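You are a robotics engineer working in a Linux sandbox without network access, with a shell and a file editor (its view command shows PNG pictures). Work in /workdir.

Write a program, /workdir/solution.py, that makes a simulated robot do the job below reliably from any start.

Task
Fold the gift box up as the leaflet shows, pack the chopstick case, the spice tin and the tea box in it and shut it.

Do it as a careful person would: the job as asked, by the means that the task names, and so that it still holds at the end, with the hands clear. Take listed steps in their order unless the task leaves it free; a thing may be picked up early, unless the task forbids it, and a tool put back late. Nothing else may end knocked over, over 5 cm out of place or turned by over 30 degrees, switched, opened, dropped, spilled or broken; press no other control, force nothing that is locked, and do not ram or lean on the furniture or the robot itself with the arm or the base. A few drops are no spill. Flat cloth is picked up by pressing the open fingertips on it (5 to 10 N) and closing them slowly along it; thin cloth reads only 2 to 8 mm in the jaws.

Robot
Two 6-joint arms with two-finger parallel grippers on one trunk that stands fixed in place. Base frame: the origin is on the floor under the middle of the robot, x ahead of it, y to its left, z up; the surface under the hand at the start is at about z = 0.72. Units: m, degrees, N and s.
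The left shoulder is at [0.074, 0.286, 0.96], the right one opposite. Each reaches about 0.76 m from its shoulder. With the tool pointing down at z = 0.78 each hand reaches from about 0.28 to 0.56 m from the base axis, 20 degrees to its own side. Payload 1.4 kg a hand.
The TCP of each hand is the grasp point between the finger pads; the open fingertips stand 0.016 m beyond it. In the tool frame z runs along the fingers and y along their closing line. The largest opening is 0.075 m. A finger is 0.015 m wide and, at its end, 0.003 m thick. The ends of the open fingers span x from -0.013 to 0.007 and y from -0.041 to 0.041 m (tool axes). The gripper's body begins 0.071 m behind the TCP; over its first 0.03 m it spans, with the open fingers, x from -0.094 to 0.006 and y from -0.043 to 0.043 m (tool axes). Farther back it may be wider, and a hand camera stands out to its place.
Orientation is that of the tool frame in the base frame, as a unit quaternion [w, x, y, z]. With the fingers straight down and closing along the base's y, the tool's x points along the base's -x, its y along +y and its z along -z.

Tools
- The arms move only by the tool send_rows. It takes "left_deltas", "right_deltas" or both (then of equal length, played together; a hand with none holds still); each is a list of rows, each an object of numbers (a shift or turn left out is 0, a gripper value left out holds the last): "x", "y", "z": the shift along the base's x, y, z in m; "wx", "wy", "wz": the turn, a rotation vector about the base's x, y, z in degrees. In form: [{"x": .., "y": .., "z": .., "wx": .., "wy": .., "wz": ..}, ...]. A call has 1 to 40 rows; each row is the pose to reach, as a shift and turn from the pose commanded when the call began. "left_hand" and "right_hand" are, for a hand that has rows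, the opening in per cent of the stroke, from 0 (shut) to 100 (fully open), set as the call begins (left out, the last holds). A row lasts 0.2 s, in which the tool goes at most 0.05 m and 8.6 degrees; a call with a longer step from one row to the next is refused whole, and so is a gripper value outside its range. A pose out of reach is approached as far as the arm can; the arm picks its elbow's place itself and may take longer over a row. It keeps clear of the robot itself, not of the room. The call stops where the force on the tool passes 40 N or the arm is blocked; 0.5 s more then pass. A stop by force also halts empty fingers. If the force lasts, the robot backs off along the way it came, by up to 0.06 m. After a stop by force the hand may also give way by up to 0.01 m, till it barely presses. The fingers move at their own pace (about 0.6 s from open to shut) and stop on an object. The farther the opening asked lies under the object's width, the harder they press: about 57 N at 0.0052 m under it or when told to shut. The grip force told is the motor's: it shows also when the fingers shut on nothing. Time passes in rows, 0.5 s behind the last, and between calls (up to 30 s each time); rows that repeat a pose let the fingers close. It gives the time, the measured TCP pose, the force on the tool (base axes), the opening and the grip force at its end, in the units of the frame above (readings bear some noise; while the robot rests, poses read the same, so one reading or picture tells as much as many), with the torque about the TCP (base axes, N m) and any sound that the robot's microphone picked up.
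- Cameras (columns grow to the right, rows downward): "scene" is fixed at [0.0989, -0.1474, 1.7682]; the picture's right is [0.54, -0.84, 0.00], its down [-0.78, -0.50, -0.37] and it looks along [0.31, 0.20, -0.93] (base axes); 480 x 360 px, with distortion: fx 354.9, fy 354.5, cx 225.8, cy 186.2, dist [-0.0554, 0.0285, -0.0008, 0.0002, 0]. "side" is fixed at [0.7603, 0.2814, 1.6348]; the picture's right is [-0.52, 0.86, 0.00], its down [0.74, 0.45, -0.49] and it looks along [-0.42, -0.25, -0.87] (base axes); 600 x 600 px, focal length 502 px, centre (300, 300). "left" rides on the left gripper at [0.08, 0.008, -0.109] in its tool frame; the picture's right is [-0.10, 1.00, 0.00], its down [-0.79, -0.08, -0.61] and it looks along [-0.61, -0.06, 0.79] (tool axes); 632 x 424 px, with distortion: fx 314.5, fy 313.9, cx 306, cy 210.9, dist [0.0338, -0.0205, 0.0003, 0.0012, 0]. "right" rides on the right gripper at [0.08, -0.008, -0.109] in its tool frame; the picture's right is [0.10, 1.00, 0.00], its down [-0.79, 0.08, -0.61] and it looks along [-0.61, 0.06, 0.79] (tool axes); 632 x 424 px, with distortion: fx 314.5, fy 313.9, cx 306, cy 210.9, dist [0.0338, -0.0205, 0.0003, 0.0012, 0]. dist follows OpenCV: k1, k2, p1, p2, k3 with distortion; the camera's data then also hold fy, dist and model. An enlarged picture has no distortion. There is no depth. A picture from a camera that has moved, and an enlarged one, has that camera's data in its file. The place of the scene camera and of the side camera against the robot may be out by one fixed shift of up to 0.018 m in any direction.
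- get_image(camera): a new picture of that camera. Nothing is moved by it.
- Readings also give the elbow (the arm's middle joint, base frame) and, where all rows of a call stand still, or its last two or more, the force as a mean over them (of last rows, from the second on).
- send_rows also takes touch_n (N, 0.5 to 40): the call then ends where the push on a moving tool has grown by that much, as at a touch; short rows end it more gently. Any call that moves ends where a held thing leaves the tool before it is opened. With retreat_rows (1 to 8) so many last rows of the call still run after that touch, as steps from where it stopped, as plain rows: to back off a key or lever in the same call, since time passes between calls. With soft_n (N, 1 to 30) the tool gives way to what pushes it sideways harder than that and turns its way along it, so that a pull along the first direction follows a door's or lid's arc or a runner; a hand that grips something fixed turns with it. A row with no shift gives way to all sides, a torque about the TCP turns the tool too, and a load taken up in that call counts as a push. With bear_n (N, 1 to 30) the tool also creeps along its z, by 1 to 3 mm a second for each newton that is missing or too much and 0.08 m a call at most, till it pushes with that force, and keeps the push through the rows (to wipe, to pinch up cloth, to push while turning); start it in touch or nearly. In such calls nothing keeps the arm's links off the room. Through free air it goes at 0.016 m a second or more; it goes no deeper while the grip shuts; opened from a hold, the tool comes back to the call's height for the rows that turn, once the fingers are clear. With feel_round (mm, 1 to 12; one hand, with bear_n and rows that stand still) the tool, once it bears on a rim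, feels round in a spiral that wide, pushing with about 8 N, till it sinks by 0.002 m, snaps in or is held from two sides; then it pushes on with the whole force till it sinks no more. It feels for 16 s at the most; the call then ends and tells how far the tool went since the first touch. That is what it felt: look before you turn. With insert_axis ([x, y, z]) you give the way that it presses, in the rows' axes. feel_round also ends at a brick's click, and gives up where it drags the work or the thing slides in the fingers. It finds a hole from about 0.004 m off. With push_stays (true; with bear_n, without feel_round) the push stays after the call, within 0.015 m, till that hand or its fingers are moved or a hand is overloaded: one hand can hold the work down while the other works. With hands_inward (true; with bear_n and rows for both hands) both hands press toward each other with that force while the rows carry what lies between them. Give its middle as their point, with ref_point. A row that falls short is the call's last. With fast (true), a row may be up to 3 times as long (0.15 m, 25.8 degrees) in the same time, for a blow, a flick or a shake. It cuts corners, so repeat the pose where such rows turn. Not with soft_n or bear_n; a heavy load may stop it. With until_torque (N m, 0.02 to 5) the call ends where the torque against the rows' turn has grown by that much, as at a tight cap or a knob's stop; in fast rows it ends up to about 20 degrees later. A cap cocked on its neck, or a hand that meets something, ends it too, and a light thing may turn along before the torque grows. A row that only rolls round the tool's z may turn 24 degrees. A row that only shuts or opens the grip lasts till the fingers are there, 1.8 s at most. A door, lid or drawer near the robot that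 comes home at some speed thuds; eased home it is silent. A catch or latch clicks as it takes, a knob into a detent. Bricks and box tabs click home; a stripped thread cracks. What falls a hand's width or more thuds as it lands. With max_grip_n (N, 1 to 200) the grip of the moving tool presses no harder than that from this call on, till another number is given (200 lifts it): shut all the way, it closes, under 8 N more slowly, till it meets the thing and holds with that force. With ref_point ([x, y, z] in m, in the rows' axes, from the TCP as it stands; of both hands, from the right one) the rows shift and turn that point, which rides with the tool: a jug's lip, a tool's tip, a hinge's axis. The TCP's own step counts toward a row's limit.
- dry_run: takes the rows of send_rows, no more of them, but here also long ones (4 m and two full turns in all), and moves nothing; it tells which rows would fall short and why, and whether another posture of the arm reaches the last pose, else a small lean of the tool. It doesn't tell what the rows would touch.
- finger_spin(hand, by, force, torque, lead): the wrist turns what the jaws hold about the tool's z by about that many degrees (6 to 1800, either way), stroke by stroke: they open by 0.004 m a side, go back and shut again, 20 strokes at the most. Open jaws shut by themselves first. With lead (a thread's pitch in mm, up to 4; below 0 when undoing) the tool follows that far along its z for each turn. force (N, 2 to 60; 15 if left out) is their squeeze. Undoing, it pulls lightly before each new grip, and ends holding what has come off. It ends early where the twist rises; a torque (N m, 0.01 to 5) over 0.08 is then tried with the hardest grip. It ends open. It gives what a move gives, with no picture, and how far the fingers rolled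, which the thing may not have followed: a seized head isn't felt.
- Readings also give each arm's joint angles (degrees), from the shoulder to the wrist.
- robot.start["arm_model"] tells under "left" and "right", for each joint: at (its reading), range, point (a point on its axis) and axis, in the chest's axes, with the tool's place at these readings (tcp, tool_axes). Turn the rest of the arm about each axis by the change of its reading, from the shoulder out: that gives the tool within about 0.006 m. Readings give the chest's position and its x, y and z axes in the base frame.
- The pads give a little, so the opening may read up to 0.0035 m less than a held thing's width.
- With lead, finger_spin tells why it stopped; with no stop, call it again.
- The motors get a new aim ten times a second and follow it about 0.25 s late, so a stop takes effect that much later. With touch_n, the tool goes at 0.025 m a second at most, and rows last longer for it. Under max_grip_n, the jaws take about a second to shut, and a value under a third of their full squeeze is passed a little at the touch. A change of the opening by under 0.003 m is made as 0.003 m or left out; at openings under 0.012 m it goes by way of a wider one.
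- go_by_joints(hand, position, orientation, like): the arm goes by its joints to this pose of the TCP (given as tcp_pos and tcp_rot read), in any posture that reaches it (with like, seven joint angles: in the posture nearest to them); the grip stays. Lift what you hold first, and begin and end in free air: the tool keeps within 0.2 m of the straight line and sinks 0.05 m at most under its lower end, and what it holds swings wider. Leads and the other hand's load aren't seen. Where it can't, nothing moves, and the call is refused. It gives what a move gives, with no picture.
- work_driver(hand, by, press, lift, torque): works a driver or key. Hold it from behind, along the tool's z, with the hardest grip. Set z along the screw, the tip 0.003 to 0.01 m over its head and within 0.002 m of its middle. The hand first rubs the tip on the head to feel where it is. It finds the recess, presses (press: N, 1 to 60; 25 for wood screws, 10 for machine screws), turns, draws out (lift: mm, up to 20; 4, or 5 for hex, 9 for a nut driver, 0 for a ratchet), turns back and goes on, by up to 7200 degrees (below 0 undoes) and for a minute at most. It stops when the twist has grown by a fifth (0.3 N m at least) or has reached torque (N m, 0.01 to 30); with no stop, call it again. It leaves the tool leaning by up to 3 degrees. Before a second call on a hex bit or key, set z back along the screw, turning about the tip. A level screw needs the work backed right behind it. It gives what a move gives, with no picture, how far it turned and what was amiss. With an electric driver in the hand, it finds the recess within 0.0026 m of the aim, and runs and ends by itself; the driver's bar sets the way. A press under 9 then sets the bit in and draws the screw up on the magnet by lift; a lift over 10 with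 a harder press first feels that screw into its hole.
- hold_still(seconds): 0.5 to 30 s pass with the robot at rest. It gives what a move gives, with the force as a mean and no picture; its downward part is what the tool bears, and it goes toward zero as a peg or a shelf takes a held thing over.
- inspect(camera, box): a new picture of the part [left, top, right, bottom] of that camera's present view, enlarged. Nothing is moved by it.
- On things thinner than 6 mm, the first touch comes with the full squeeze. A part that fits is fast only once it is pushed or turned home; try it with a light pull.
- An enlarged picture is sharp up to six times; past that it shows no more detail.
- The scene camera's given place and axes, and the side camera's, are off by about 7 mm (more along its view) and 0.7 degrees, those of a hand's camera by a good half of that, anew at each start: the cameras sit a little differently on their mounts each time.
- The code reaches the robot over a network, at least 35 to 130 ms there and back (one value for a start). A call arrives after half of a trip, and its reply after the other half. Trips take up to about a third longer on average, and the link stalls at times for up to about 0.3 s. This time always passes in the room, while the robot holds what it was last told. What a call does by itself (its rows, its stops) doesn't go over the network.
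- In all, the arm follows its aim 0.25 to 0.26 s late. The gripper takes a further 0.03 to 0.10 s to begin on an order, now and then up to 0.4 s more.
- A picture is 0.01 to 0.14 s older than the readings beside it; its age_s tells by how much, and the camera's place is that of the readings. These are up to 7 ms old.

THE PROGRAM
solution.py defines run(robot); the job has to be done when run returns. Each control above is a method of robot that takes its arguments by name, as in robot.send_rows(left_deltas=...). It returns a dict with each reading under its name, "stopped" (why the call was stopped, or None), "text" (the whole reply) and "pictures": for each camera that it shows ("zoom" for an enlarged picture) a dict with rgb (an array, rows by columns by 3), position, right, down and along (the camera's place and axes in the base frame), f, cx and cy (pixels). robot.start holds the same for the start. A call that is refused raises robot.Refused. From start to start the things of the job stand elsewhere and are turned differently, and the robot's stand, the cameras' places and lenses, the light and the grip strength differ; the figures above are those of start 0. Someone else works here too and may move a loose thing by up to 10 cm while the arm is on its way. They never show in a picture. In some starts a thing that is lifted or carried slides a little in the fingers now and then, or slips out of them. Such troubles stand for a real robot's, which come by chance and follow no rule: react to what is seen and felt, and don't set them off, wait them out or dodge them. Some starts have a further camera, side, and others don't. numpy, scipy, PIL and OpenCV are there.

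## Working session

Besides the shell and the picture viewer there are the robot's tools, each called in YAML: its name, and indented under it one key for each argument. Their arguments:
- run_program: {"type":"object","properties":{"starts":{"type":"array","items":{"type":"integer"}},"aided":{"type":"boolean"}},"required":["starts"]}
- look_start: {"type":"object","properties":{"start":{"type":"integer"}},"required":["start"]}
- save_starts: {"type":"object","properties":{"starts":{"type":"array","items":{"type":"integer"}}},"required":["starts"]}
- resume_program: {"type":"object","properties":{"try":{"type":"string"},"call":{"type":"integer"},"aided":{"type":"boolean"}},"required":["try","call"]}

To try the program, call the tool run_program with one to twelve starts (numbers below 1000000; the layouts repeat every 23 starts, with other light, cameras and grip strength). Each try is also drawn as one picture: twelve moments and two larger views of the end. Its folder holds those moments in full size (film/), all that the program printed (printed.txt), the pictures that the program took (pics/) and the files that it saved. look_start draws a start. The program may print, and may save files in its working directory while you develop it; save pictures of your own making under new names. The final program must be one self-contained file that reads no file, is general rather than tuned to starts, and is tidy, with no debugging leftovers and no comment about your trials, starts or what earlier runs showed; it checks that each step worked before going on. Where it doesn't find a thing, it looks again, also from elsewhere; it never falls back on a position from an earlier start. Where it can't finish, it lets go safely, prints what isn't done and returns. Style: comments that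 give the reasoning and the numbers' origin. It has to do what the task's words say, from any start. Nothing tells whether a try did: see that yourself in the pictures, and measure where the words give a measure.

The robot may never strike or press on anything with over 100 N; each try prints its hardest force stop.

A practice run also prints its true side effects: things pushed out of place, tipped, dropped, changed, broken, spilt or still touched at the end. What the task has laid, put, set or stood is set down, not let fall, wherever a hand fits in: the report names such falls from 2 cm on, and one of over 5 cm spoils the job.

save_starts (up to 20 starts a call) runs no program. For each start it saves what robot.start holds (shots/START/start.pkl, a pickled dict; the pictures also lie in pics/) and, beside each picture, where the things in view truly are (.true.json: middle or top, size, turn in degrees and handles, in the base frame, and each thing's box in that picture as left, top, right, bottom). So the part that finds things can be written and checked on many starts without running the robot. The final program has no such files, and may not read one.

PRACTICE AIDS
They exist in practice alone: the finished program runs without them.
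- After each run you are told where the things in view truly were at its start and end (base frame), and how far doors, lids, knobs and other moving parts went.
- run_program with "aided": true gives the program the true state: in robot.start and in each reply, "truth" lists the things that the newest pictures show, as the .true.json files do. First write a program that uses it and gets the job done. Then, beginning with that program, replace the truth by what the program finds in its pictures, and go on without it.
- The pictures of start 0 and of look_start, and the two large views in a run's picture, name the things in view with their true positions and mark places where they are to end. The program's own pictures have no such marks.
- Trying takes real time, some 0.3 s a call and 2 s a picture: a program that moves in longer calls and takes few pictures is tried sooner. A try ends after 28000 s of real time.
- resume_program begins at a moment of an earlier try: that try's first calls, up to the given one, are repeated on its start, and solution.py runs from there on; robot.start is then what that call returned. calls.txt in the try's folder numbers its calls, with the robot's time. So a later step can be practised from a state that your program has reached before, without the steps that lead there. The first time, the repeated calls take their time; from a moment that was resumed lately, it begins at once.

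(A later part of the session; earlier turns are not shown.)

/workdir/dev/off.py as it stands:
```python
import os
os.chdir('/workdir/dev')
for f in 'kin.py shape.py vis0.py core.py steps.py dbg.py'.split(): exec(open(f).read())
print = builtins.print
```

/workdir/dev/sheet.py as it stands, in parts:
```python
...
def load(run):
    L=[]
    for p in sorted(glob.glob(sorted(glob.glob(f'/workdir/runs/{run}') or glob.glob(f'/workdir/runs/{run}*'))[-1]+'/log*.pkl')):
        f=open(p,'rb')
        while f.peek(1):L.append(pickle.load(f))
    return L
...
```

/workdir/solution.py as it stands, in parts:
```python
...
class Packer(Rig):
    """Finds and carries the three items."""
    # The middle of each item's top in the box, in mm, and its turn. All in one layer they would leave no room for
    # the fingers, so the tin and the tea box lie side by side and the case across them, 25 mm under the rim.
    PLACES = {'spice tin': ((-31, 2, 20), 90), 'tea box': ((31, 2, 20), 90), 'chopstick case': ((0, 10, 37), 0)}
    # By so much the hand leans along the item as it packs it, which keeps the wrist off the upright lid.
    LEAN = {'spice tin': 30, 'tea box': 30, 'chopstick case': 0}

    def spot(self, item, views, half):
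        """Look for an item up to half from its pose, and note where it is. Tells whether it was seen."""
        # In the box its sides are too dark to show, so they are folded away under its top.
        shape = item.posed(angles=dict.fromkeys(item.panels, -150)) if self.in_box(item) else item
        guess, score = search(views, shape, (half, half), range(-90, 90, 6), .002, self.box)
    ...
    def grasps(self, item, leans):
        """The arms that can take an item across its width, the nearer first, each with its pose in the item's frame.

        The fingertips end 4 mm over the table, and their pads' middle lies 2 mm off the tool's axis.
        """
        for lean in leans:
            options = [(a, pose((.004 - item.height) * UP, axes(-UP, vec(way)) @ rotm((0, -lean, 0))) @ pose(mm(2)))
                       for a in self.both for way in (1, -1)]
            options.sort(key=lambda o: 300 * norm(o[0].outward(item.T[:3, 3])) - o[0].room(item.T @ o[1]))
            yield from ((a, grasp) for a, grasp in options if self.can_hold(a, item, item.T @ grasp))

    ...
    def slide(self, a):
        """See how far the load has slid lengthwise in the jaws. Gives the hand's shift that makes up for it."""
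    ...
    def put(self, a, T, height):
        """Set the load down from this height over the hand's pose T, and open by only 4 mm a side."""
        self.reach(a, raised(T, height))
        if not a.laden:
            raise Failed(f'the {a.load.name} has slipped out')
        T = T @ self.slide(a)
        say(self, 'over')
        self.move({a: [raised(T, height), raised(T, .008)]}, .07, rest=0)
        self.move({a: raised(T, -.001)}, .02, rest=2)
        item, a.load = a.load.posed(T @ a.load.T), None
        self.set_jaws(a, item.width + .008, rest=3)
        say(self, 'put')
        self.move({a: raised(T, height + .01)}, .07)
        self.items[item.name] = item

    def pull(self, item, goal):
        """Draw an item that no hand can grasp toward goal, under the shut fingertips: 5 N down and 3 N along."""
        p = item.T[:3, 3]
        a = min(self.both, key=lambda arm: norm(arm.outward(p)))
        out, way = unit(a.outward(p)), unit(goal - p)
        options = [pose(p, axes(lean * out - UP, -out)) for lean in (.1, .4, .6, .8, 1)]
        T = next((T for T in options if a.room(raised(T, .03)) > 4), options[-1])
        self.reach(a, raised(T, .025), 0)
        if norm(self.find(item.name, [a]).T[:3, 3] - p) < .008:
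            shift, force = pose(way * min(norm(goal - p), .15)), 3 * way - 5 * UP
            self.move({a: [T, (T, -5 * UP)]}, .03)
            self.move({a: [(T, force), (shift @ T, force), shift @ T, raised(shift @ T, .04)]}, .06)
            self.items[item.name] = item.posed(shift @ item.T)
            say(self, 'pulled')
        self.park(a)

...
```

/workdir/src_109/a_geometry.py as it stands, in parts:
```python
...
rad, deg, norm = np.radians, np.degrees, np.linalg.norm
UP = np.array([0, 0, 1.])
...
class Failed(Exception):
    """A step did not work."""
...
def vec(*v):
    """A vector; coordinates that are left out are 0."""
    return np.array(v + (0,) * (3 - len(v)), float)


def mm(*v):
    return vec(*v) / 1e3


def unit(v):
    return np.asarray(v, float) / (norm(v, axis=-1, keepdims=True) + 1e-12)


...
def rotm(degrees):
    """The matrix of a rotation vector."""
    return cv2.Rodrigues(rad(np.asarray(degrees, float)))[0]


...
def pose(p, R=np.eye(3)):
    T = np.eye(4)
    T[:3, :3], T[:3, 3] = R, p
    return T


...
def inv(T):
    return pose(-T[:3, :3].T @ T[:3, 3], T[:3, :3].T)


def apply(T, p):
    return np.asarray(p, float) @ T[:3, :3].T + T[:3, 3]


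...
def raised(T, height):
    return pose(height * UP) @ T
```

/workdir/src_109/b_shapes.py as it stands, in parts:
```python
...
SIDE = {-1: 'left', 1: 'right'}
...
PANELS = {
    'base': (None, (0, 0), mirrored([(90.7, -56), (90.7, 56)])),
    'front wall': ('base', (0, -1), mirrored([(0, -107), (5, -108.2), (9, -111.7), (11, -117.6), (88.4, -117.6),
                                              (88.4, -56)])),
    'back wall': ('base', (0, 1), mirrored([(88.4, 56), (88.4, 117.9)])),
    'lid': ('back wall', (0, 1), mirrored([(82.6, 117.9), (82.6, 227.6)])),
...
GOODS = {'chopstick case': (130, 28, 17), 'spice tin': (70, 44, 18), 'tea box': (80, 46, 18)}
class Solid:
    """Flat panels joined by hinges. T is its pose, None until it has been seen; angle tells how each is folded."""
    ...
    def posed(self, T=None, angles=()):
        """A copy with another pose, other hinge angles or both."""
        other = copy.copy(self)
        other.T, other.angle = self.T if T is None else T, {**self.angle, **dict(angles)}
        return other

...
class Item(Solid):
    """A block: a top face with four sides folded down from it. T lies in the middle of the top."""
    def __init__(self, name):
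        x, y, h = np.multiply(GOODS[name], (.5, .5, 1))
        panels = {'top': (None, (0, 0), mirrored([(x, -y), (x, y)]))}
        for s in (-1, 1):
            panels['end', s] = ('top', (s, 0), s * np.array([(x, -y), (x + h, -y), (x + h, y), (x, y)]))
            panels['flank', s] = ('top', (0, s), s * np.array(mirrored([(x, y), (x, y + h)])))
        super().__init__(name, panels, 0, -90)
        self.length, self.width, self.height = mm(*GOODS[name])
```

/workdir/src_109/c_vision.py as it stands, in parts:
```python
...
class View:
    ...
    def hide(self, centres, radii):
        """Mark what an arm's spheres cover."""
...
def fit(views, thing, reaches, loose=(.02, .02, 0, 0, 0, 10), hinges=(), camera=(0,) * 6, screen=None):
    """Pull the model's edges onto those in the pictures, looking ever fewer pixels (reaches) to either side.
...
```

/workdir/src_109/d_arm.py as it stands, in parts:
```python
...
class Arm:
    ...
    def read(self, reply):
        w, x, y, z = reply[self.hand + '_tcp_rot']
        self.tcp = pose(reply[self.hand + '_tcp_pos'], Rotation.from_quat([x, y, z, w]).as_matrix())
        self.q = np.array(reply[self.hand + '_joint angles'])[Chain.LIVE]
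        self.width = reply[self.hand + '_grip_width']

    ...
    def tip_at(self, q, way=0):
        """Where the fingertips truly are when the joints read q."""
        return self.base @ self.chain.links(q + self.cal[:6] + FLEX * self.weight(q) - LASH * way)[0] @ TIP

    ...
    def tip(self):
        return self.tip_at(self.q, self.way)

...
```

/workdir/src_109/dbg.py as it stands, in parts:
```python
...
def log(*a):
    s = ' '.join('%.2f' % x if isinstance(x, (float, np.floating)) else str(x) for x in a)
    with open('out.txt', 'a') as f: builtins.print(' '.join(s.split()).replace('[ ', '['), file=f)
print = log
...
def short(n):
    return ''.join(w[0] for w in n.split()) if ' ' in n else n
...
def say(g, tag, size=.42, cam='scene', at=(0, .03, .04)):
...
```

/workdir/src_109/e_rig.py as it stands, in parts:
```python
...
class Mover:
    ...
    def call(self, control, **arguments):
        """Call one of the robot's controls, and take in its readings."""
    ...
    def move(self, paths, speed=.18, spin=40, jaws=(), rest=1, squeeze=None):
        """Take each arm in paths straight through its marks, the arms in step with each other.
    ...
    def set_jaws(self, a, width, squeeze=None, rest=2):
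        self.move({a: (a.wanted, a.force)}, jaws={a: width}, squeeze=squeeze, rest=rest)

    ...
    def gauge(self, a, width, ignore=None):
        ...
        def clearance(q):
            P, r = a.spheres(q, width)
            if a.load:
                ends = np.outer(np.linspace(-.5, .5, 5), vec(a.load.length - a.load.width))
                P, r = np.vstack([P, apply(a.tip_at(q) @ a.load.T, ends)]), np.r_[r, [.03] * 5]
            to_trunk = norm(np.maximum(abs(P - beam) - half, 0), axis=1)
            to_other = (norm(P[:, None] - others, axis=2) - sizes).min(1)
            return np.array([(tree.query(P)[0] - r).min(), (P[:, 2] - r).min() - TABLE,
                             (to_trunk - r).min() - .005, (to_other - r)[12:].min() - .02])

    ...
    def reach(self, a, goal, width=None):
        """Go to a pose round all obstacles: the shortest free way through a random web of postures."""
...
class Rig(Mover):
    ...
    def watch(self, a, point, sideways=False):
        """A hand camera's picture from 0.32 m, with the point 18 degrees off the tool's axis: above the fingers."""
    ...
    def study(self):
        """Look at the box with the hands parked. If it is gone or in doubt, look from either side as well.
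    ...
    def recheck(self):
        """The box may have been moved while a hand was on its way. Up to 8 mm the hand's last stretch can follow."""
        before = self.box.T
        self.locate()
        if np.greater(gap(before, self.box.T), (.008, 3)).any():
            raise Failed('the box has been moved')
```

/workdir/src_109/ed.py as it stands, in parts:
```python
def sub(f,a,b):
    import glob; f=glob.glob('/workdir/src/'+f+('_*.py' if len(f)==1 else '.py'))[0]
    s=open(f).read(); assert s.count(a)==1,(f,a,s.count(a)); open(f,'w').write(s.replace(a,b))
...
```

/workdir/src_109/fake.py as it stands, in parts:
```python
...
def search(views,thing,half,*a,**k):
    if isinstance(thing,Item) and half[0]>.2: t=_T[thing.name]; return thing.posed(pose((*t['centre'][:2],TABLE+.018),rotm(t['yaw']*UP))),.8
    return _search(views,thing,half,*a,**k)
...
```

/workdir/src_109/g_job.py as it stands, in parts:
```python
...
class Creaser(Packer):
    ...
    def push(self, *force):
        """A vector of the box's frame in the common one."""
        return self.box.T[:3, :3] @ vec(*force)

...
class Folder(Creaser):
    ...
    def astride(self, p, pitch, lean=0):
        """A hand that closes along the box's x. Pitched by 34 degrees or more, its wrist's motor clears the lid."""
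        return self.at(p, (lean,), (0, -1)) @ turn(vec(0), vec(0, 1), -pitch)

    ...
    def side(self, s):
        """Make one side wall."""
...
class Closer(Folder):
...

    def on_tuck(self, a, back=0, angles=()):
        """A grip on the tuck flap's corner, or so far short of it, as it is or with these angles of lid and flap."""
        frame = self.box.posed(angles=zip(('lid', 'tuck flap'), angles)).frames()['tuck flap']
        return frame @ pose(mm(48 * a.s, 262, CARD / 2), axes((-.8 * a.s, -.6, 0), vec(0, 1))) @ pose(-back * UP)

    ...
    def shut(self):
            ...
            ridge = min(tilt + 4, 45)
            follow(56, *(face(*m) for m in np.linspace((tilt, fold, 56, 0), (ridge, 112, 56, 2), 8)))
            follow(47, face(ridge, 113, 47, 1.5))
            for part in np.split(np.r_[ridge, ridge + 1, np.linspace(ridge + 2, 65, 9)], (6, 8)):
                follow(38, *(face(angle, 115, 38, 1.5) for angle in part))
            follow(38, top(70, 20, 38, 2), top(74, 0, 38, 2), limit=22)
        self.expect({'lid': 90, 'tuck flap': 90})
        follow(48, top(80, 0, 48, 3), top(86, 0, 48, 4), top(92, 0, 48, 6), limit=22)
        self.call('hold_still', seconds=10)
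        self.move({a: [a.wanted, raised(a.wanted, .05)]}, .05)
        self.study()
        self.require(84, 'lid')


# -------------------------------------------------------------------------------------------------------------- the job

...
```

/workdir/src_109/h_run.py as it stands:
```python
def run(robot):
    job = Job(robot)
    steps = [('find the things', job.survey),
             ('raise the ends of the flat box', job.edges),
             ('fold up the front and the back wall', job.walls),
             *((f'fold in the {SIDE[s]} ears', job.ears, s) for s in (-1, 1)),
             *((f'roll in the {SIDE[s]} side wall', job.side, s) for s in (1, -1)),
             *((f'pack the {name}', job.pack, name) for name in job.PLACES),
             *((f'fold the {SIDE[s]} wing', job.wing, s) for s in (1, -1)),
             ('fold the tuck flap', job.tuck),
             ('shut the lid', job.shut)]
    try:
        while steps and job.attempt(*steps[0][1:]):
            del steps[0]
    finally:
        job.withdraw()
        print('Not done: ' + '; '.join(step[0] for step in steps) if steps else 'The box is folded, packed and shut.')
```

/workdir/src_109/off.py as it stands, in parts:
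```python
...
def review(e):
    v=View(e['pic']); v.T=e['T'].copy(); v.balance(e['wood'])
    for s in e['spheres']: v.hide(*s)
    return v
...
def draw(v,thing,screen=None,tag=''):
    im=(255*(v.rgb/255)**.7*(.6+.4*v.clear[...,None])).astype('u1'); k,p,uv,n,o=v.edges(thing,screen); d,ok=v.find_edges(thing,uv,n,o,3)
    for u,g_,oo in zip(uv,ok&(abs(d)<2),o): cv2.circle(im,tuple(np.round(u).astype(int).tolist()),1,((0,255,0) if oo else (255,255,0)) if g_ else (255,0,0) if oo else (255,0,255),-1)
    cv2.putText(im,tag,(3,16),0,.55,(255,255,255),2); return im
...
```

```bash
cd /workdir; cat > src/it <<'EOF'
#!/usr/bin/env python3
# it RUN[_startN]: true place of the items in the box's frame, whenever it changed
import sys,glob,pickle,numpy as np
for d in sorted(glob.glob('/workdir/runs/%s*'%sys.argv[1])):
    last={}; out=[]
    for f in sorted(glob.glob(d+'/log*.pkl')):
        f=open(f,'rb')
        while 1:
            try: e=pickle.load(f)
            except Exception: break
            T=e.get('truth') or {}
            if 'gift box' not in T: continue
            b=T['gift box']
            for n in 'spice tin','tea box','chopstick case':
                if n in T:
                    p=(complex(*T[n]['centre'][:2])-complex(*b['centre'][:2]))*np.exp(-1j*np.radians(b['yaw']))*1e3; v=np.array([p.real,p.imag,(T[n]['yaw']-b['yaw']+45)%90-45])
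                    if abs(p)<70 and T[n]['centre'][2]<.755 and e['n']>250 and (n not in last or abs(v-last[n]).max()>2.5): last[n]=v; out.append('%s#%d(%.0f %.0f %.0f)'%(n[0],e['n'],*v))
    print(d[-3:],*out)
EOF
chmod +x src/it; src/it 109; src/it 106; for d in runs/109_start*; do echo ${d: -3} $(grep -h ' put ' $d/out.txt | tail -1); done
```

```text
106 s#353(-31 1 0) t#380(30 3 0) c#417(0 5 2) s#439(-32 3 0) s#509(-31 1 0)
107 s#400(-27 -3 0) t#420(34 3 0) c#440(0 5 0)
108 s#352(-31 2 1) t#372(28 3 1) t#392(28 -7 8) c#392(-1 12 4)
114 s#383(-30 -0 1) t#403(29 6 0) c#423(-2 6 2)
115 s#346(-28 -2 1) t#366(33 -2 0) t#386(34 -11 7) c#386(0 10 5)
116 s#359(-34 7 -1) t#379(29 -1 1) c#399(-2 9 1) s#493(-33 9 -2)
117 s#332(-29 -0 0) t#352(32 6 0) c#372(1 15 0)
118 s#333(-32 -0 1) t#353(31 1 0) c#390(0 5 1) t#482(31 6 0) c#482(-0 8 2)
119 s#380(-30 4 1) t#400(33 -2 -1) c#420(4 5 -1)
120 s#374(-32 5 -1) t#394(33 1 -1) c#431(-1 5 1)
121 s#395(-28 1 0) t#418(34 -1 1) c#438(1 5 1)
122 s#372(-28 2 0) t#393(32 1 -1) c#413(-1 9 0)
100 s#374(-29 3 0) t#402(32 3 1) c#422(1 7 -1)
101 s#373(-31 1 0) t#393(33 -2 1) c#413(-1 5 0) s#465(-31 3 -1) c#465(-2 8 -1)
102 s#389(-29 2 0) t#409(32 0 0) c#429(2 9 -1)
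103 s#375(-29 4 0) t#395(31 1 1) c#415(-1 4 1) s#487(-29 6 -1)
104 s#380(-30 1 1) t#399(31 -1 1) c#419(0 6 0) s#499(-31 4 -1) c#499(-1 9 -1)
105 s#390(-29 2 0) t#421(30 3 -1) c#441(-1 8 0)
t37 s#339(-29 3 0) t#376(31 6 0) c#413(1 7 1) s#463(-29 6 0) c#502(2 10 1)
t48 s#351(-29 -1 0) t#371(34 -2 0) c#391(0 6 1) c#414(1 9 1) s#443(-29 2 0)
t55 s#372(-29 2 -1) t#391(31 0 0) c#411(-1 6 0)
t59 s#458(-29 5 2) t#478(33 2 -1) c#498(1 7 0)
t68 s#369(-30 -3 -1) t#389(31 1 0) t#409(31 -8 6) c#409(-1 10 6)
t85 s#354(-31 -1 1) t#374(34 -2 0) c#394(2 9 0)
106 #414 put L [-6 7 25] e[-2 -2 -2] w36
107 #437 put L [-4 7 27] e[-1 -1 0] w36
108 #389 put L [-2 12 29] e[3 4 3] w36
114 #420 put L [-4 10 28] e[-1 1 1] w36
115 #383 put L [-2 9 28] e[0 1 1] w35
116 #396 put L [-1 7 27] e[-1 -1 0] w36
117 #369 put L [-1 10 25] e[0 1 -1] w36
118 #387 put L [-2 7 25] e[-2 -1 -2] w36
119 #417 put L [10 7 25] e[0 -1 -1] w36
120 #428 put L [-3 9 28] e[1 1 1] w36
121 #435 put L [-3 8 26] e[-1 0 -1] w35
122 #410 put L [-4 9 26] e[-1 1 0] w36
```

```bash
cd /workdir; cat > /tmp/pre.py <<'EOF'
def tell(g,a,tag):
    p = apply(inv(a.eye), (0, 0, 0)); u = np.array([310, 211]) + 314 * p[:2] / p[2]; half=75
    r = g.call('inspect', camera=a.hand, box=np.r_[u - (1.5 * half, half), u + (1.5 * half, half)].astype(int).tolist())
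    with open('log%02d.pkl' % (g.calls // 50), 'ab') as f: pickle.dump(dict(tag=tag, n=g.calls, pic=r['pictures']['zoom']), f)
    say(g, 'X '+tag+' '+' '.join('%s%s/%d/%s'%(n[0],(np.array(t['centre'])*1e3).round().astype(int),t['yaw'],t.get('tilt')) for n,t in sorted(g.true.items()) if n in GOODS), 0)
_put=Packer.put
def put(self,a,T,height):
    if a.load.name!='chopstick case': return _put(self,a,T,height)
    self.reach(a, raised(T, height)); T = T @ self.slide(a)
    self.move({a: [raised(T, height), raised(T, .008)]}, .07, rest=0); tell(self,a,'h8')
    self.move({a: raised(T, -.001)}, .02, rest=2); tell(self,a,'down')
    item, a.load = a.load.posed(T @ a.load.T), None
    self.set_jaws(a, item.width + .008, rest=3); tell(self,a,'open')
    self.move({a: raised(T, height + .01)}, .07); tell(self,a,'up')
    self.items[item.name] = item
Packer.put=put
EOF
PRE="$(cat /tmp/pre.py)" SHOW=force,stay src/mk 109/sides pack
```

```text
(no output)
```

resume_program:
  try: "109_start108"
  call: 333
  aided: true

```text
start 108: the program ran to its end; ended at 828 s after 64 calls; force stops 0; side effects: none; picture: runs/110_start108/film.png
truly, at the start (base frame, m): gift box middle [0.444, -0.075, 0.721], turned 44.0 degrees; chopstick case middle [0.449, 0.325, 0.728], turned -9.0 degrees; gift box inside top [0.441, -0.072, 0.722], turned 44.0 degrees; spice tin middle [0.435, -0.403, 0.729], turned -22.0 degrees; tea box middle [0.526, -0.336, 0.729], turned -86.0 degrees; gift box lid middle [0.325, 0.05, 0.721], turned to -0.0 degrees (shut 90.0, open 0.0); gift box tuck flap middle [0.268, 0.11, 0.721], turned to -0.0 degrees (shut 90.0, open 0.0); gift box right lid wing middle [0.401, 0.124, 0.721], turned to 0.0 degrees (shut 90.0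, open 0.0); gift box back wall middle [0.384, -0.012, 0.721], turned to -0.0 degrees (shut 90.0, open 0.0); gift box left lid wing middle [0.248, -0.022, 0.721], turned to 0.0 degrees (shut 90.0, open 0.0); gift box right back ear middle [0.467, 0.065, 0.721], turned to 0.0 degrees (shut 90.0, open 0.0); gift box left back ear middle [0.303, -0.091, 0.721], turned to 0.0 degrees (shut 90.0, open 0.0); gift box right outer wall middle [0.533, 0.009, 0.721], turned to -0.0 degrees (shut 90.0, open 0.0); gift box left inner wall middle [0.308, -0.205, 0.721], turned to 0.0 degrees (shut 90.0, open 0.0); gift box left wall top middle [0.332, -0.182, 0.721], turned to 0.0 degrees (shut 90.0, open 0.0); gift box left outer wall middle [0.356, -0.159, 0.721], turned to -0.0 degrees (shut 90.0, open 0.0)
truly, at the end (base frame, m): gift box middle [0.407, 0.002, 0.721], turned -90.0 degrees; chopstick case middle [0.415, 0.004, 0.748], turned -92.0 degrees; gift box inside top [0.411, 0.002, 0.722], turned -90.0 degrees; spice tin middle [0.401, 0.033, 0.731], turned -6.0 degrees; tea box middle [0.409, -0.028, 0.731], turned 0.0 degrees
truly, parts that move: gift box lid turns from 90 (shut) to 0 (open) degrees: -0 at the start, -21.3 to 9.4 on the way, -8.1 at the end; gift box tuck flap turns from 90 (shut) to 0 (open) degrees: -0 at the start, -0 to 54.4 on the way, 19.5 at the end; gift box right lid wing turns from 90 (shut) to 0 (open) degrees: 0 at the start, -4.8 to 1.2 on the way, 1.1 at the end; gift box back wall turns from 90 (shut) to 0 (open) degrees: -0 at the start, -0 to 139.4 on the way, 89.2 at the end; gift box left lid wing turns from 90 (shut) to 0 (open) degrees: 0 at the start, 0 to 0.1 on the way, 0.1 at the end; gift box right back ear turns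 from 90 (shut) to 0 (open) degrees: 0 at the start, -2.4 to 163.5 on the way, 89.5 at the end; gift box left back ear turns from 90 (shut) to 0 (open) degrees: 0 at the start, -2.4 to 153.3 on the way, 89.5 at the end; gift box right outer wall turns from 90 (shut) to 0 (open) degrees: -0 at the start, -0 to 90.4 on the way, 89.6 at the end
```

```bash
cd /workdir; grep ' X ' runs/110*/out.txt | cut -c1-190; python3 dev/sheet.py 110_start108 4 400 h8 down open up
```

```text
#388 X h8 c[412 4 756]/-90/14 s[411 33 731]/2/0 t[409 -28 731]/0/0 L [-6 4 33] e[-2 -4 -2] w28 f[0 -1 2] q[49 49 85 34 101 -44]
#390 X down c[414 3 752]/-90/14 s[411 34 731]/2/0 t[409 -28 731]/0/0 L [-5 7 29] e[0 -1 2] w28 f[1 0 5] q[49 50 85 32 102 -43]
#392 X open c[413 3 749]/-89/1 s[410 33 731]/1/0 t[409 -28 731]/0/0 L [-6 8 25] e[-1 0 -1] w36 f[0 -1 2] q[49 50 85 32 102 -44]
#394 X up c[415 4 748]/-92/0 s[401 33 731]/-6/0 t[409 -28 731]/0/0 L [-4 9 95] e[1 1 -1] w36 f[0 0 -4] q[49 43 80 43 101 -43]
```

View /workdir/dev/t.png

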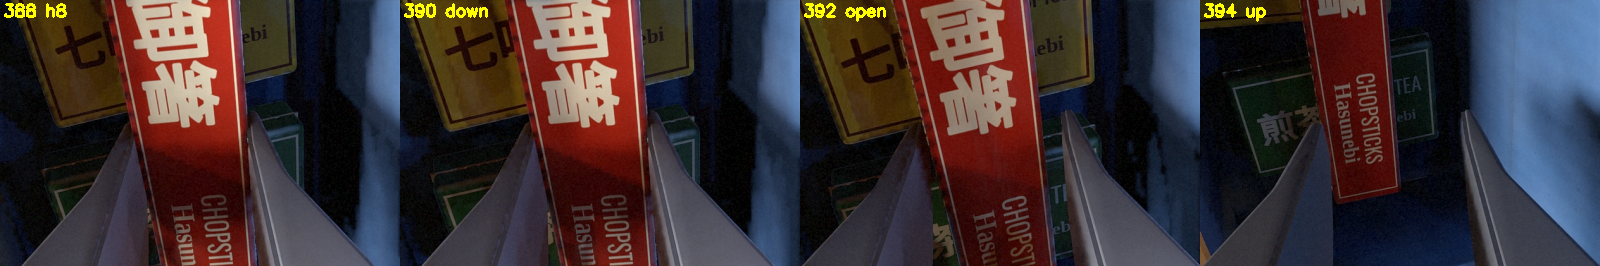

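```bash
cd /workdir; for d in runs/109_start* runs/106_start*; do echo -n "$(grep ' close ' $d/out.txt | tail -1 | grep -o '\[.*\] e.*\]') ; "; done; echo; cat src/off.py | head -12 | cut -c1-260; cat src/t10.py | cut -c1-260
```

```text
[3 -42 63] e[5 1 1] ; [3 -40 63] e[5 3 1] ; [3 -41 62] e[4 1 0] ; [2 -42 64] e[4 1 2] ; [0 -33 73] e[1 10 11] ; [2 -43 63] e[3 0 1] ; [3 -42 63] e[5 1 1] ; [2 -40 64] e[3 3 2] ; [3 -44 64] e[4 -1 2] ; [3 -42 61] e[5 1 -1] ; [2 -45 64] e[4 -3 2] ; [4 -42 62] e[6 1 1] ; [4 -42 65] e[5 0 3] ; [4 -44 63] e[5 -2 1] ; [2 -40 64] e[4 2 2] ; [3 -42 63] e[5 1 1] ;  ; [2 -43 62] e[4 0 0] ; [4 -45 64] e[5 -2 2] ; [4 -43 63] e[6 -1 1] ; [2 -43 62] e[4 0 0] ; [5 -46 61] e[7 -4 -1] ;  ; [2 -42 63] e[4 0 1] ; 
import glob
for f in sorted(glob.glob('/workdir/src/[a-g]_*.py'))+['/workdir/src/dbg.py']: exec(open(f).read())
print = log = builtins.print
sys.path.insert(0,'/workdir/dev'); from sheet import load
from PIL import Image
def review(e):
    v=View(e['pic']); v.T=e['T'].copy(); v.balance(e['wood'])
    for s in e['spheres']: v.hide(*s)
    return v
def grid(ims,cols,W=None):
    if W: ims=[cv2.resize(i,(W,W*i.shape[0]//i.shape[1]),interpolation=cv2.INTER_AREA) for i in ims]
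    H=max(i.shape[0] for i in ims); W=max(i.shape[1] for i in ims); ims=[np.pad(i,((0,H-i.shape[0]),(0,W-i.shape[1]),(0,0))) for i in ims]; ims+=[0*ims[0]]*(-len(ims)%cols)
exec(open('/workdir/src/off.py').read())
if not os.path.exists('/tmp/inbox.pkl'):
    A=[]
    for st,n,name in (0,330,1),(2,291,1),(15,307,1),(14,292,1),(3,325,1),(10,385,1),(10,404,2),(12,331,2),(14,318,2),(3,344,2),(10,440,0),(3,378,0):
        A+=[(st,e,list(GOODS)[name]) for e in load('085_start%d'%st) if e['n']==n]
    pickle.dump(A,open('/tmp/inbox.pkl','wb'))
ims=[]
for st,e,n in pickle.load(open('/tmp/inbox.pkl','rb')):
    v=review(e); it=Item(n); it=it.posed(e['items'][n],dict.fromkeys(it.panels,-150)); box=Solid('gift box',PANELS,1.6,0.).posed(*e['box'])
    gs,sc=search([v],it,(.05,.05),range(-90,90,6),.002); s=fit([v],gs,(12,8,4,3),screen=box)
    u=v.project(apply(it.T,np.array([(x,0,0) for x in np.linspace(-.028,.028,5)])+(0,.012,0)))
    print(st,n,'%.2f %d %.2f'%(sc,s.points,s.share),'warm',(v.at(v.warmth,u)*100).round())
    ims+=[draw(v,s,box)[60:300,100:380],np.dstack([128+v.colour(it)*127]*3).astype('u1')[60:300,100:380]]
grid(ims,8,170)
```

```bash
cd /workdir; cat > src/t17.py <<'EOF'
exec(open('/workdir/src/off.py').read())
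if not os.path.exists('/tmp/under.pkl'):
    A=[]
    for d in sorted(glob.glob('/workdir/runs/10[69]_*')+glob.glob('/workdir/runs/110_*')):
        m=re.search(r'CHECKPOINT pack (\d+)',open(d+'/out.txt').read())
        if not m: continue
        n=int(m[1]); f=open(d+'/log%02d.pkl'%(n//50),'rb')
        while (e:=pickle.load(f))['n']!=n: pass
        A.append((d[14:].replace('start',''),e))
    pickle.dump(A,open('/tmp/under.pkl','wb'))
ims=[]
for st,e in pickle.load(open('/tmp/under.pkl','rb')):
    v=review(e); box=Solid('gift box',PANELS,1.6,0.).posed(*e['box']); out=[]
    def spot(n):
        it=Item(n); it=it.posed(e['items'][n],dict.fromkeys(it.panels,-150))
        gs,sc=search([v],it,(.05,.05),range(-90,90,6),.002,box); s=max((fit([v],f,(12,8,4,3),screen=box) for f in (gs,it)),key=lambda s:s.points); return s,sc
    c=spot('chopstick case')[0]
    if len(sys.argv)>1: v.hide(apply(c.T,np.outer(np.linspace(-.055,.055,12),vec(1))),[.017]*12)
    for n in 'spice tin','tea box':
        s,sc=spot(n); t=e['truth'][n]; T=e['align']@pose(t['centre'],rotm(t['yaw']*UP))
        lo=[apply(inv(box.T)@X,s.corners[0])[:,1].min()*1e3 for X in (s.T,T)]
        out.append('%.2f %d %.2f front %.0f/%.0f'%(sc,s.points,s.share,*lo))
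    print(st,' | '.join(out))
EOF
python3 src/t17.py hide
```

```text
106_100 0.19 17 0.89 front -33/-33 | 0.22 17 0.81 front -37/-37
106_101 0.03 14 0.45 front -32/-35 | 0.17 14 0.44 front -41/-41
106_102 -0.14 5 0.12 front -38/-35 | 0.37 17 0.39 front -42/-41
106_103 -0.12 16 0.40 front -35/-31 | 0.21 36 0.86 front -40/-39
106_104 0.03 8 0.50 front -30/-34 | 0.24 20 0.91 front -40/-40
106_105 -0.16 14 0.38 front -35/-35 | 0.37 27 0.63 front -40/-39
106_37 -0.06 6 0.17 front -35/-33 | 0.40 13 0.33 front -35/-35
106_48 -0.19 6 0.17 front -34/-36 | 0.15 15 0.35 front -41/-42
106_55 -0.14 8 0.24 front -31/-34 | 0.14 12 0.38 front -51/-40
106_59 -0.05 3 0.08 front -37/-32 | 0.36 35 0.83 front -38/-38
106_68 0.21 21 0.78 front -38/-38 | 0.40 22 0.61 front -50/-50
106_85 -0.04 12 0.33 front -36/-35 | 0.40 12 0.29 front -48/-42
109_106 0.03 17 0.46 front -34/-35 | 0.14 17 0.59 front -37/-37
109_107 -0.16 12 0.30 front -34/-38 | 0.25 35 0.76 front -38/-37
109_108 0.20 22 0.79 front -33/-33 | 0.39 30 0.73 front -51/-50
109_114 -0.02 14 0.74 front -33/-36 | 0.13 17 0.68 front -34/-33
109_115 0.06 19 0.83 front -33/-35 | 0.44 27 0.87 front -54/-54
109_116 0.11 15 0.88 front -28/-29 | 0.29 21 0.91 front -40/-42
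109_117 -0.08 5 0.17 front -49/-44 | 0.21 25 0.58 front -44/-42
109_118 0.05 14 0.78 front -36/-37 | 0.23 18 0.90 front -38/-38
109_119 -0.16 2 0.05 front -37/-31 | 0.15 15 0.36 front -41/-41
109_120 0.03 16 0.44 front -29/-29 | 0.43 12 0.29 front -39/-38
109_121 0.07 27 0.71 front -35/-34 | 0.42 35 0.78 front -42/-42
109_122 -0.13 13 0.33 front -35/-34 | 0.31 17 0.37 front -41/-41
110_108 0.14 22 0.65 front -43/-43 | 0.33 24 0.75 front -39/-38
```

```bash
cd /workdir; cat src/ed.py | cut -c1-200 | head -4; python3 - <<'EOF'
exec(open('/workdir/src/ed.py').read())
sub('f',"((-31, 2, 20), 90), 'tea box': ((31, 2, 20), 90)","((-31, 4, 20), 90), 'tea box': ((31, 4, 20), 90)")
sub('f',"The fingertips end 4 mm over the table","The fingertips end 6 mm over the table")
sub('f',"pose((.004 - item.height) * UP","pose((.006 - item.height) * UP")
sub('f','''"""Set the load down from this height over the hand's pose T, and open by only 4 mm a side."""''','''"""Set the load down from this height over the hand's pose T, and open by only 4 mm a side.

        It aims 2 mm short. A hand that pressed would sink as it opens, and drag along what lies under the load.
        """''')
sub('f',"self.move({a: raised(T, -.001)}, .02, rest=2)","self.move({a: raised(T, .002)}, .02, rest=2)")
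sub('f','''    def pull(self, item, goal):
        """Draw an item that no hand can grasp toward goal, under the shut fingertips: 5 N down and 3 N along."""
''','''    def draw(self, a, item, T, shift):
        """Shift an item under the shut fingertips, which come down on it at T, with 5 N down and 3 N along."""
        force, end = 3 * unit(shift) - 5 * UP, pose(shift) @ T
        self.move({a: [T, (T, -5 * UP)]}, .03)
        self.move({a: [(T, force), (end, force), end, raised(end, .06)]}, .06)
        self.items[item.name] = item.posed(pose(shift) @ item.T)
        say(self, 'pulled')

    def pull(self, item, goal):
        """Draw an item that no hand can grasp toward goal, with the hand as upright as its reach allows."""
''')
sub('f','''            shift, force = pose(way * min(norm(goal - p), .15)), 3 * way - 5 * UP
            self.move({a: [T, (T, -5 * UP)]}, .03)
            self.move({a: [(T, force), (shift @ T, force), shift @ T, raised(shift @ T, .04)]}, .06)
            self.items[item.name] = item.posed(shift @ item.T)
            say(self, 'pulled')
''','''            self.draw(a, item, T, way * min(norm(goal - p), .15))
''')
sub('g','''    def on_tuck(self''','''    def stray(self):
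        """An item that lies where the tuck flap will come down, 7 mm along the front wall, or a wing; if any does."""
        views = [self.watch(a, apply(self.box.T, mm(0, 40, 20)), sideways=True) for a in self.both]
        for name in reversed(self.PLACES):
            self.spot(self.items[name], views, .03)
            item = self.items[name]
            x, y, _ = apply(inv(self.box.T) @ item.T, item.corners[0]).T * 1e3
            log('corners', x, y)
            if y.min() < -48 or abs(x).max() > 77:
                return item
            for view in views:  # it hides those under it
                view.hide(apply(item.T, item.spine), [item.width / 2 + .003] * len(item.spine))
        return None

    def tidy(self):
        """Draw a stray item back to its place. The lower two are touched between the case and the front wall."""
        a = self.arm[1]
        for _ in range(3):
            item = self.stray()
            if item is None:
                return
            now, place = apply(inv(self.box.T), item.T[:3, 3]) * 1e3, self.PLACES[item.name][0]
            T = self.astride(now, 30) if item.name == 'chopstick case' else self.astride((now[0], -23, now[2]), 25)
            self.reach(a, raised(T, .06), 0)
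            self.recheck()
            self.draw(a, item, T, self.push(*(place - now)[:2] / 1e3))
            self.study()

    def on_tuck(self''')
sub('b','''        self.length, self.width, self.height = mm(*GOODS[name])
''','''        self.length, self.width, self.height = mm(*GOODS[name])
        self.spine = np.outer(np.linspace(-.5, .5, 9), vec(self.length - self.width))  # for a row of spheres over it
''')
sub('e','''                ends = np.outer(np.linspace(-.5, .5, 5), vec(a.load.length - a.load.width))
                P, r = np.vstack([P, apply(a.tip_at(q) @ a.load.T, ends)]), np.r_[r, [.03] * 5]
''','''                load = apply(a.tip_at(q) @ a.load.T, a.load.spine)
                P, r = np.vstack([P, load]), np.r_[r, [.03] * len(load)]
''')
sub('g','''        self.call('hold_still', seconds=10)
        self.move({a: [a.wanted, raised(a.wanted, .05)]}, .05)
        self.study()
''','''        self.call('hold_still', seconds=10)
        ajar = apply(inv(self.box.T), a.tip[:3, 3])[2] - .063  # the fingertip tells that better than a view from above
        self.move({a: [a.wanted, raised(a.wanted, .05)]}, .05)
        self.study()
        if ajar > .006:
            raise Failed(f'the lid stays {ajar * 1e3:.0f} mm over the rim')
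''')
sub('h',"""             *((f'fold the {SIDE[s]} wing'""","""             ('clear the way for the flaps', job.tidy),
             *((f'fold the {SIDE[s]} wing'""")
p='/workdir/src/mk'; s=open(p).read(); open(p,'w').write(s.replace("('wings',A(","('tidy',A('tidy')),('wings',A("))
EOF
SHOW=stay src/mk 109_start115/pack/shut 109_start108/sides/tidy 106_start68/sides/tidy 109_start119/sides/tidy; grep CHECKPOINT runs/106_start68/out.txt | grep sides
```

```text
def sub(f,a,b):
    import glob; f=glob.glob('/workdir/src/'+f+('_*.py' if len(f)==1 else '.py'))[0]
    s=open(f).read(); assert s.count(a)==1,(f,a,s.count(a)); open(f,'w').write(s.replace(a,b))
def redef(f,name,new):
CHECKPOINT sides 350 t=770 00:41:34
```

resume_program:
  try: "109_start115"
  call: 387
  aided: true

```text
start 115: the program ran to its end; ended at 1220 s after 164 calls; force stops 0; side effects: none; picture: runs/111_start115/film.png
truly, at the start (base frame, m): gift box middle [0.45, -0.078, 0.721], turned 14.0 degrees; chopstick case middle [0.241, 0.301, 0.728], turned 122.0 degrees; gift box inside top [0.449, -0.075, 0.722], turned 14.0 degrees; spice tin middle [0.323, -0.272, 0.729], turned -18.0 degrees; tea box middle [0.417, -0.412, 0.729], turned -19.0 degrees; gift box left lid wing middle [0.306, 0.066, 0.721], turned to 0.0 degrees (shut 90.0, open 0.0); gift box left back ear middle [0.32, -0.022, 0.721], turned to 0.0 degrees (shut 90.0, open 0.0); gift box left wall top middle [0.299, -0.115, 0.721], turned to 0.0 degrees (shut 90.0, open 0.0); gift box left outer wall middle [0.331, -0.107, 0.721], turned to -0.0 degrees (shut 90.0, open 0.0); gift box left inner wall middle [0.267, -0.123, 0.721], turned to 0.0 degrees (shut 90.0, open 0.0); gift box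 lid middle [0.409, 0.09, 0.721], turned to -0.0 degrees (shut 90.0, open 0.0); gift box back wall middle [0.429, 0.006, 0.721], turned to -0.0 degrees (shut 90.0, open 0.0); gift box tuck flap middle [0.389, 0.17, 0.721], turned to -0.0 degrees (shut 90.0, open 0.0); gift box left front ear middle [0.36, -0.188, 0.721], turned to -0.0 degrees (shut 90.0, open 0.0); gift box right lid wing middle [0.512, 0.116, 0.721], turned to 0.0 degrees (shut 90.0, open 0.0); gift box right back ear middle [0.54, 0.031, 0.721], turned to 0.0 degrees (shut 90.0, open 0.0)
truly, at the end (base frame, m): gift box middle [0.416, 0.001, 0.721], turned -92.0 degrees; chopstick case middle [0.423, 0.001, 0.748], turned 94.0 degrees; gift box inside top [0.42, 0.001, 0.722], turned -92.0 degrees; spice tin middle [0.41, 0.029, 0.731], turned 1.0 degrees; tea box middle [0.405, -0.031, 0.731], turned 5.0 degrees
truly, parts that move: gift box left lid wing turns from 90 (shut) to 0 (open) degrees: 0 at the start, 0 to 167.4 on the way, 92.3 at the end; gift box left back ear turns from 90 (shut) to 0 (open) degrees: 0 at the start, -5.5 to 157.3 on the way, 89.5 at the end; gift box left wall top turns from 90 (shut) to 0 (open) degrees: 0 at the start, 0 to 103.8 on the way, 88.6 at the end; gift box left outer wall turns from 90 (shut) to 0 (open) degrees: -0 at the start, -0 to 90.4 on the way, 89.6 at the end; gift box left inner wall turns from 90 (shut) to 0 (open) degrees: 0 at the start, 0 to 108.2 on the way, 91.5 at the end; gift box lid turns from 90 (shut) to 0 (open) degrees: -0 at the start, -25.5 to 91.5 on the way, 91.5 at the end; gift box back wall turns from 90 (shut) to 0 (open) degrees: -0 at the start, -0 to 142.1 on the way, 90.7 at the end; gift box tuck flap turns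 from 90 (shut) to 0 (open) degrees: -0 at the start, -0 to 122.3 on the way, 88.1 at the end
```

resume_program:
  try: "109_start108"
  call: 333
  aided: true

```text
start 108: the program ran to its end; ended at 885 s after 78 calls; force stops 0; side effects: none; picture: runs/112_start108/film.png
truly, at the start (base frame, m): gift box middle [0.444, -0.075, 0.721], turned 44.0 degrees; chopstick case middle [0.449, 0.325, 0.728], turned -9.0 degrees; gift box inside top [0.441, -0.072, 0.722], turned 44.0 degrees; spice tin middle [0.435, -0.403, 0.729], turned -22.0 degrees; tea box middle [0.526, -0.336, 0.729], turned -86.0 degrees; gift box lid middle [0.325, 0.05, 0.721], turned to -0.0 degrees (shut 90.0, open 0.0); gift box tuck flap middle [0.268, 0.11, 0.721], turned to -0.0 degrees (shut 90.0, open 0.0); gift box right lid wing middle [0.401, 0.124, 0.721], turned to 0.0 degrees (shut 90.0, open 0.0); gift box back wall middle [0.384, -0.012, 0.721], turned to -0.0 degrees (shut 90.0, open 0.0); gift box left lid wing middle [0.248, -0.022, 0.721], turned to 0.0 degrees (shut 90.0, open 0.0); gift box right back ear middle [0.467, 0.065, 0.721], turned to 0.0 degrees (shut 90.0, open 0.0); gift box left back ear middle [0.303, -0.091, 0.721], turned to 0.0 degrees (shut 90.0, open 0.0); gift box right outer wall middle [0.533, 0.009, 0.721], turned to -0.0 degrees (shut 90.0, open 0.0); gift box left inner wall middle [0.308, -0.205, 0.721], turned to 0.0 degrees (shut 90.0, open 0.0); gift box left wall top middle [0.332, -0.182, 0.721], turned to 0.0 degrees (shut 90.0, open 0.0); gift box left outer wall middle [0.356, -0.159, 0.721], turned to -0.0 degrees (shut 90.0, open 0.0)
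truly, at the end (base frame, m): gift box middle [0.407, 0.002, 0.721], turned -90.0 degrees; chopstick case middle [0.445, 0.002, 0.748], turned -93.0 degrees; gift box inside top [0.411, 0.002, 0.722], turned -90.0 degrees; spice tin middle [0.419, 0.031, 0.731], turned -12.0 degrees; tea box middle [0.41, -0.028, 0.731], turned 1.0 degrees
truly, parts that move: gift box lid turns from 90 (shut) to 0 (open) degrees: -0 at the start, -8.1 to -0 on the way, -8.1 at the end; gift box tuck flap turns from 90 (shut) to 0 (open) degrees: -0 at the start, -0 to 19.5 on the way, 19.5 at the end; gift box right lid wing turns from 90 (shut) to 0 (open) degrees: 0 at the start, 0 to 1.1 on the way, 1.1 at the end; gift box back wall turns from 90 (shut) to 0 (open) degrees: -0 at the start, -0 to 89.2 on the way, 89.2 at the end; gift box left lid wing turns from 90 (shut) to 0 (open) degrees: 0 at the start, 0 to 0.1 on the way, 0.1 at the end; gift box right back ear turns from 90 (shut) to 0 (open) degrees: 0 at the start, 0 to 89.5 on the way, 89.5 at the end; gift box left back ear turns from 90 (shut) to 0 (open) degrees: 0 at the start, 0 to 89.5 on the way, 89.5 at the end; gift box right outer wall turns from 90 (shut) to 0 (open) degrees: -0 at the start, -0 to 89.6 on the way, 89.6 at the end
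```

```bash
cd /workdir; sed '/CHECKPOINT tidy/q' runs/111*/out.txt | cut -c1-130; grep -E ' put |corners|slide' runs/112*/out.txt; tail -7 runs/112*/out.txt | grep spot
```

```text
#393 spot chopstick case 1.59 94 0.61 [-1. -0. -1.]
corners [65.9 64.4 -65.4 -63.9] [0.2 28.2 21.1 -6.9]
#393 spot tea box 1.00 37 0.59 [-1. -0. 2.]
corners [49.6 4.1 16. 61.5] [30.6 23.7 -55.4 -48.6]
#395 locate 138 0.83 err [1. -0.7 0.6]
#397 pulled R [33 -5 79] e[2 1 -1]
#399 locate 166 0.94 err [-0.2 -1.1 0.3]
#405 spot chopstick case 1.58 96 0.63 [-2. -1. 0.]
corners [67.8 65.8 -63.9 -61.9] [1.9 29.8 20.7 -7.2]
#405 spot tea box 1.05 39 0.57 [-1. -0. 1.]
corners [51.8 6.3 17.5 63. ] [30.3 23.8 -55.4 -48.9]
#407 locate 121 0.96 err [-0.5 -0.7 0.4]
#409 pulled R [33 -6 79] e[1 1 -1]
#411 locate 251 0.92 err [-0.1 0.2 0.5]
#417 spot chopstick case 1.46 99 0.64 [0. -0. 0.]
corners [66.6 64.8 -64.9 -63.2] [-0.2 27.7 19.6 -8.3]
#417 spot tea box 1.00 33 0.61 [-1. -1. -0.]
corners [53.9 8.2 16.5 62.3] [29.2 24.4 -55.2 -50.3]
#419 locate 208 0.88 err [-0. -0. 0.3]
#421 pulled R [35 -4 79] e[4 2 -1]
#423 locate 118 0.56 err [-0.1 0. -0. ]
CHECKPOINT tidy 423 t=921 02:32:35
slide 21 0.62 [-0.8 0.2 -0.3] [0. 0.4 0.1]
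#349 put R [-32 1 9] e[-1 -1 0] w52
slide 28 0.82 [-4. 0.6 -0.8] [-0. -0.2 0.2]
#369 put R [30 -1 8] e[-1 0 -1] w54
slide 39 0.83 [-2. -0.1 -1.7] [-0. -1.7 0.3]
#389 put L [-1 11 33] e[4 3 2] w36
corners [61.7 63.8 -65.8 -68. ] [-6.9 21.1 31. 3.1]
corners [49.5 3.5 5.7 51.7] [43.9 42.6 -37.4 -36.1]
corners [-2.3 -45.5 -58.5 -15.3] [18.3 26.5 -42.2 -50.4]
corners [64.3 65.7 -64.1 -65.5] [18.6 46.5 52.9 24.9]
corners [54. 8. 6. 52.] [43.9 45. -34.9 -36.1]
corners [0.4 -42.4 -58.7 -15.9] [42.9 53.2 -14.9 -25.1]
#411 spot chopstick case 1.34 100 0.65 [-0. -2. 1.]
#411 spot tea box 1.00 48 0.61 [2. 0. -2.]
#411 spot spice tin 0.67 49 0.72 [2. 1. -1.]
```

```bash
cd /workdir; src/it 112; src/it 111; grep -h -B2 -A2 pulled runs/109_start*/out.txt | cut -c1-100 | head -12; sed -i 's/raised(T, -.001)/raised(T, .002)/; s/; tell(self,a,.h8.)//; s/; tell(self,a,.down.)//' /tmp/pre.py; python3 - <<'EOF'
s=open('/tmp/pre.py').read()
s=s.replace("    self.move({a: raised(T, height + .01)}, .07)","    for h in 15,28: self.move({a: raised(T, h/1e3)}, .07,rest=0); tell(self,a,'up')\n    self.move({a: raised(T, height + .01)}, .07)")
open('/tmp/pre.py','w').write(s)
EOF
PRE="$(cat /tmp/pre.py)" SHOW=force,stay src/mk 109/sides pack
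```

```text
108 s#352(-30 3 1) t#372(30 3 1) s#392(-30 -14 -10) c#392(-2 12 -3) s#405(-29 12 -12) c#405(0 38 -3)
115 s#389(-28 -1 1) t#389(34 -11 7) c#389(0 10 5) s#448(-28 -5 3) c#448(0 7 6)
#355 spot tea box 0.86 46 0.66 [0. 1. -0.]
#358 spot tea box 1.11 40 0.44 [-2. 2. -2.]
#360 pulled R [371 131 56] e[0 0 -2]
#362 spot tea box 0.84 51 0.73 [0. 1. -0.]
#365 spot tea box 1.14 49 0.37 [-3. 1. -0.]
```

resume_program:
  try: "109_start108"
  call: 333
  aided: true

```text
start 108: the program ran to its end; ended at 828 s after 65 calls; force stops 0; side effects: none; picture: runs/113_start108/film.png
truly, at the start (base frame, m): gift box middle [0.444, -0.075, 0.721], turned 44.0 degrees; chopstick case middle [0.449, 0.325, 0.728], turned -9.0 degrees; gift box inside top [0.441, -0.072, 0.722], turned 44.0 degrees; spice tin middle [0.435, -0.403, 0.729], turned -22.0 degrees; tea box middle [0.526, -0.336, 0.729], turned -86.0 degrees; gift box lid middle [0.325, 0.05, 0.721], turned to -0.0 degrees (shut 90.0, open 0.0); gift box tuck flap middle [0.268, 0.11, 0.721], turned to -0.0 degrees (shut 90.0, open 0.0); gift box right lid wing middle [0.401, 0.124, 0.721], turned to 0.0 degrees (shut 90.0, open 0.0); gift box back wall middle [0.384, -0.012, 0.721], turned to -0.0 degrees (shut 90.0, open 0.0); gift box left lid wing middle [0.248, -0.022, 0.721], turned to 0.0 degrees (shut 90.0, open 0.0); gift box right back ear middle [0.467, 0.065, 0.721], turned to 0.0 degrees (shut 90.0, open 0.0); gift box left back ear middle [0.303, -0.091, 0.721], turned to 0.0 degrees (shut 90.0, open 0.0); gift box right outer wall middle [0.533, 0.009, 0.721], turned to -0.0 degrees (shut 90.0, open 0.0); gift box left inner wall middle [0.308, -0.205, 0.721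], turned to 0.0 degrees (shut 90.0, open 0.0); gift box left wall top middle [0.332, -0.182, 0.721], turned to 0.0 degrees (shut 90.0, open 0.0); gift box left outer wall middle [0.356, -0.159, 0.721], turned to -0.0 degrees (shut 90.0, open 0.0)
truly, at the end (base frame, m): gift box middle [0.407, 0.002, 0.721], turned -90.0 degrees; chopstick case middle [0.415, 0.003, 0.748], turned -89.0 degrees; gift box inside top [0.411, 0.002, 0.722], turned -90.0 degrees; spice tin middle [0.41, 0.034, 0.731], turned 0.0 degrees; tea box middle [0.41, -0.029, 0.731], turned 0.0 degrees
truly, parts that move: gift box lid turns from 90 (shut) to 0 (open) degrees: -0 at the start, -8.1 to -0 on the way, -8.1 at the end; gift box tuck flap turns from 90 (shut) to 0 (open) degrees: -0 at the start, -0 to 19.5 on the way, 19.5 at the end; gift box right lid wing turns from 90 (shut) to 0 (open) degrees: 0 at the start, 0 to 1.1 on the way, 1.1 at the end; gift box back wall turns from 90 (shut) to 0 (open) degrees: -0 at the start, -0 to 89.1 on the way, 89.1 at the end; gift box left lid wing turns from 90 (shut) to 0 (open) degrees: 0 at the start, 0 to 0.1 on the way, 0.1 at the end; gift box right back ear turns from 90 (shut) to 0 (open) degrees: 0 at the start, 0 to 0 on the way, 0 at the end; gift box left back ear turns from 90 (shut) to 0 (open) degrees: 0 at the start, 0 to 89.5 on the way, 89.5 at the end; gift box right outer wall turns from 90 (shut) to 0 (open) degrees: -0 at the start, -0 to 89.6 on the way, 89.6 at the end
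```

```bash
cd /workdir; grep ' X ' runs/113*/out.txt | cut -c1-190; python3 dev/sheet.py 113_start108 4 400 open up
```

```text
#389 X open c[415 3 748]/-89/0 s[410 34 731]/0/0 t[410 -29 731]/0/0 L [-5 9 33] e[2 1 2] w36 f[-5 -5 1] q[49 49 84 33 102 -44]
#391 X up c[415 3 748]/-89/0 s[410 34 731]/0/0 t[410 -29 731]/0/0 L [-7 7 40] e[-1 -1 -4] w36 f[-1 0 -3] q[49 48 84 35 102 -43]
#393 X up c[415 3 748]/-89/0 s[410 34 731]/0/0 t[410 -29 731]/0/0 L [-5 8 57] e[1 1 -1] w36 f[0 -1 -1] q[49 46 84 36 102 -44]
#395 X up c[415 3 748]/-89/0 s[410 34 731]/0/0 t[410 -29 731]/0/0 L [-4 8 98] e[2 1 1] w36 f[0 -1 -3] q[49 43 80 44 101 -42]
```

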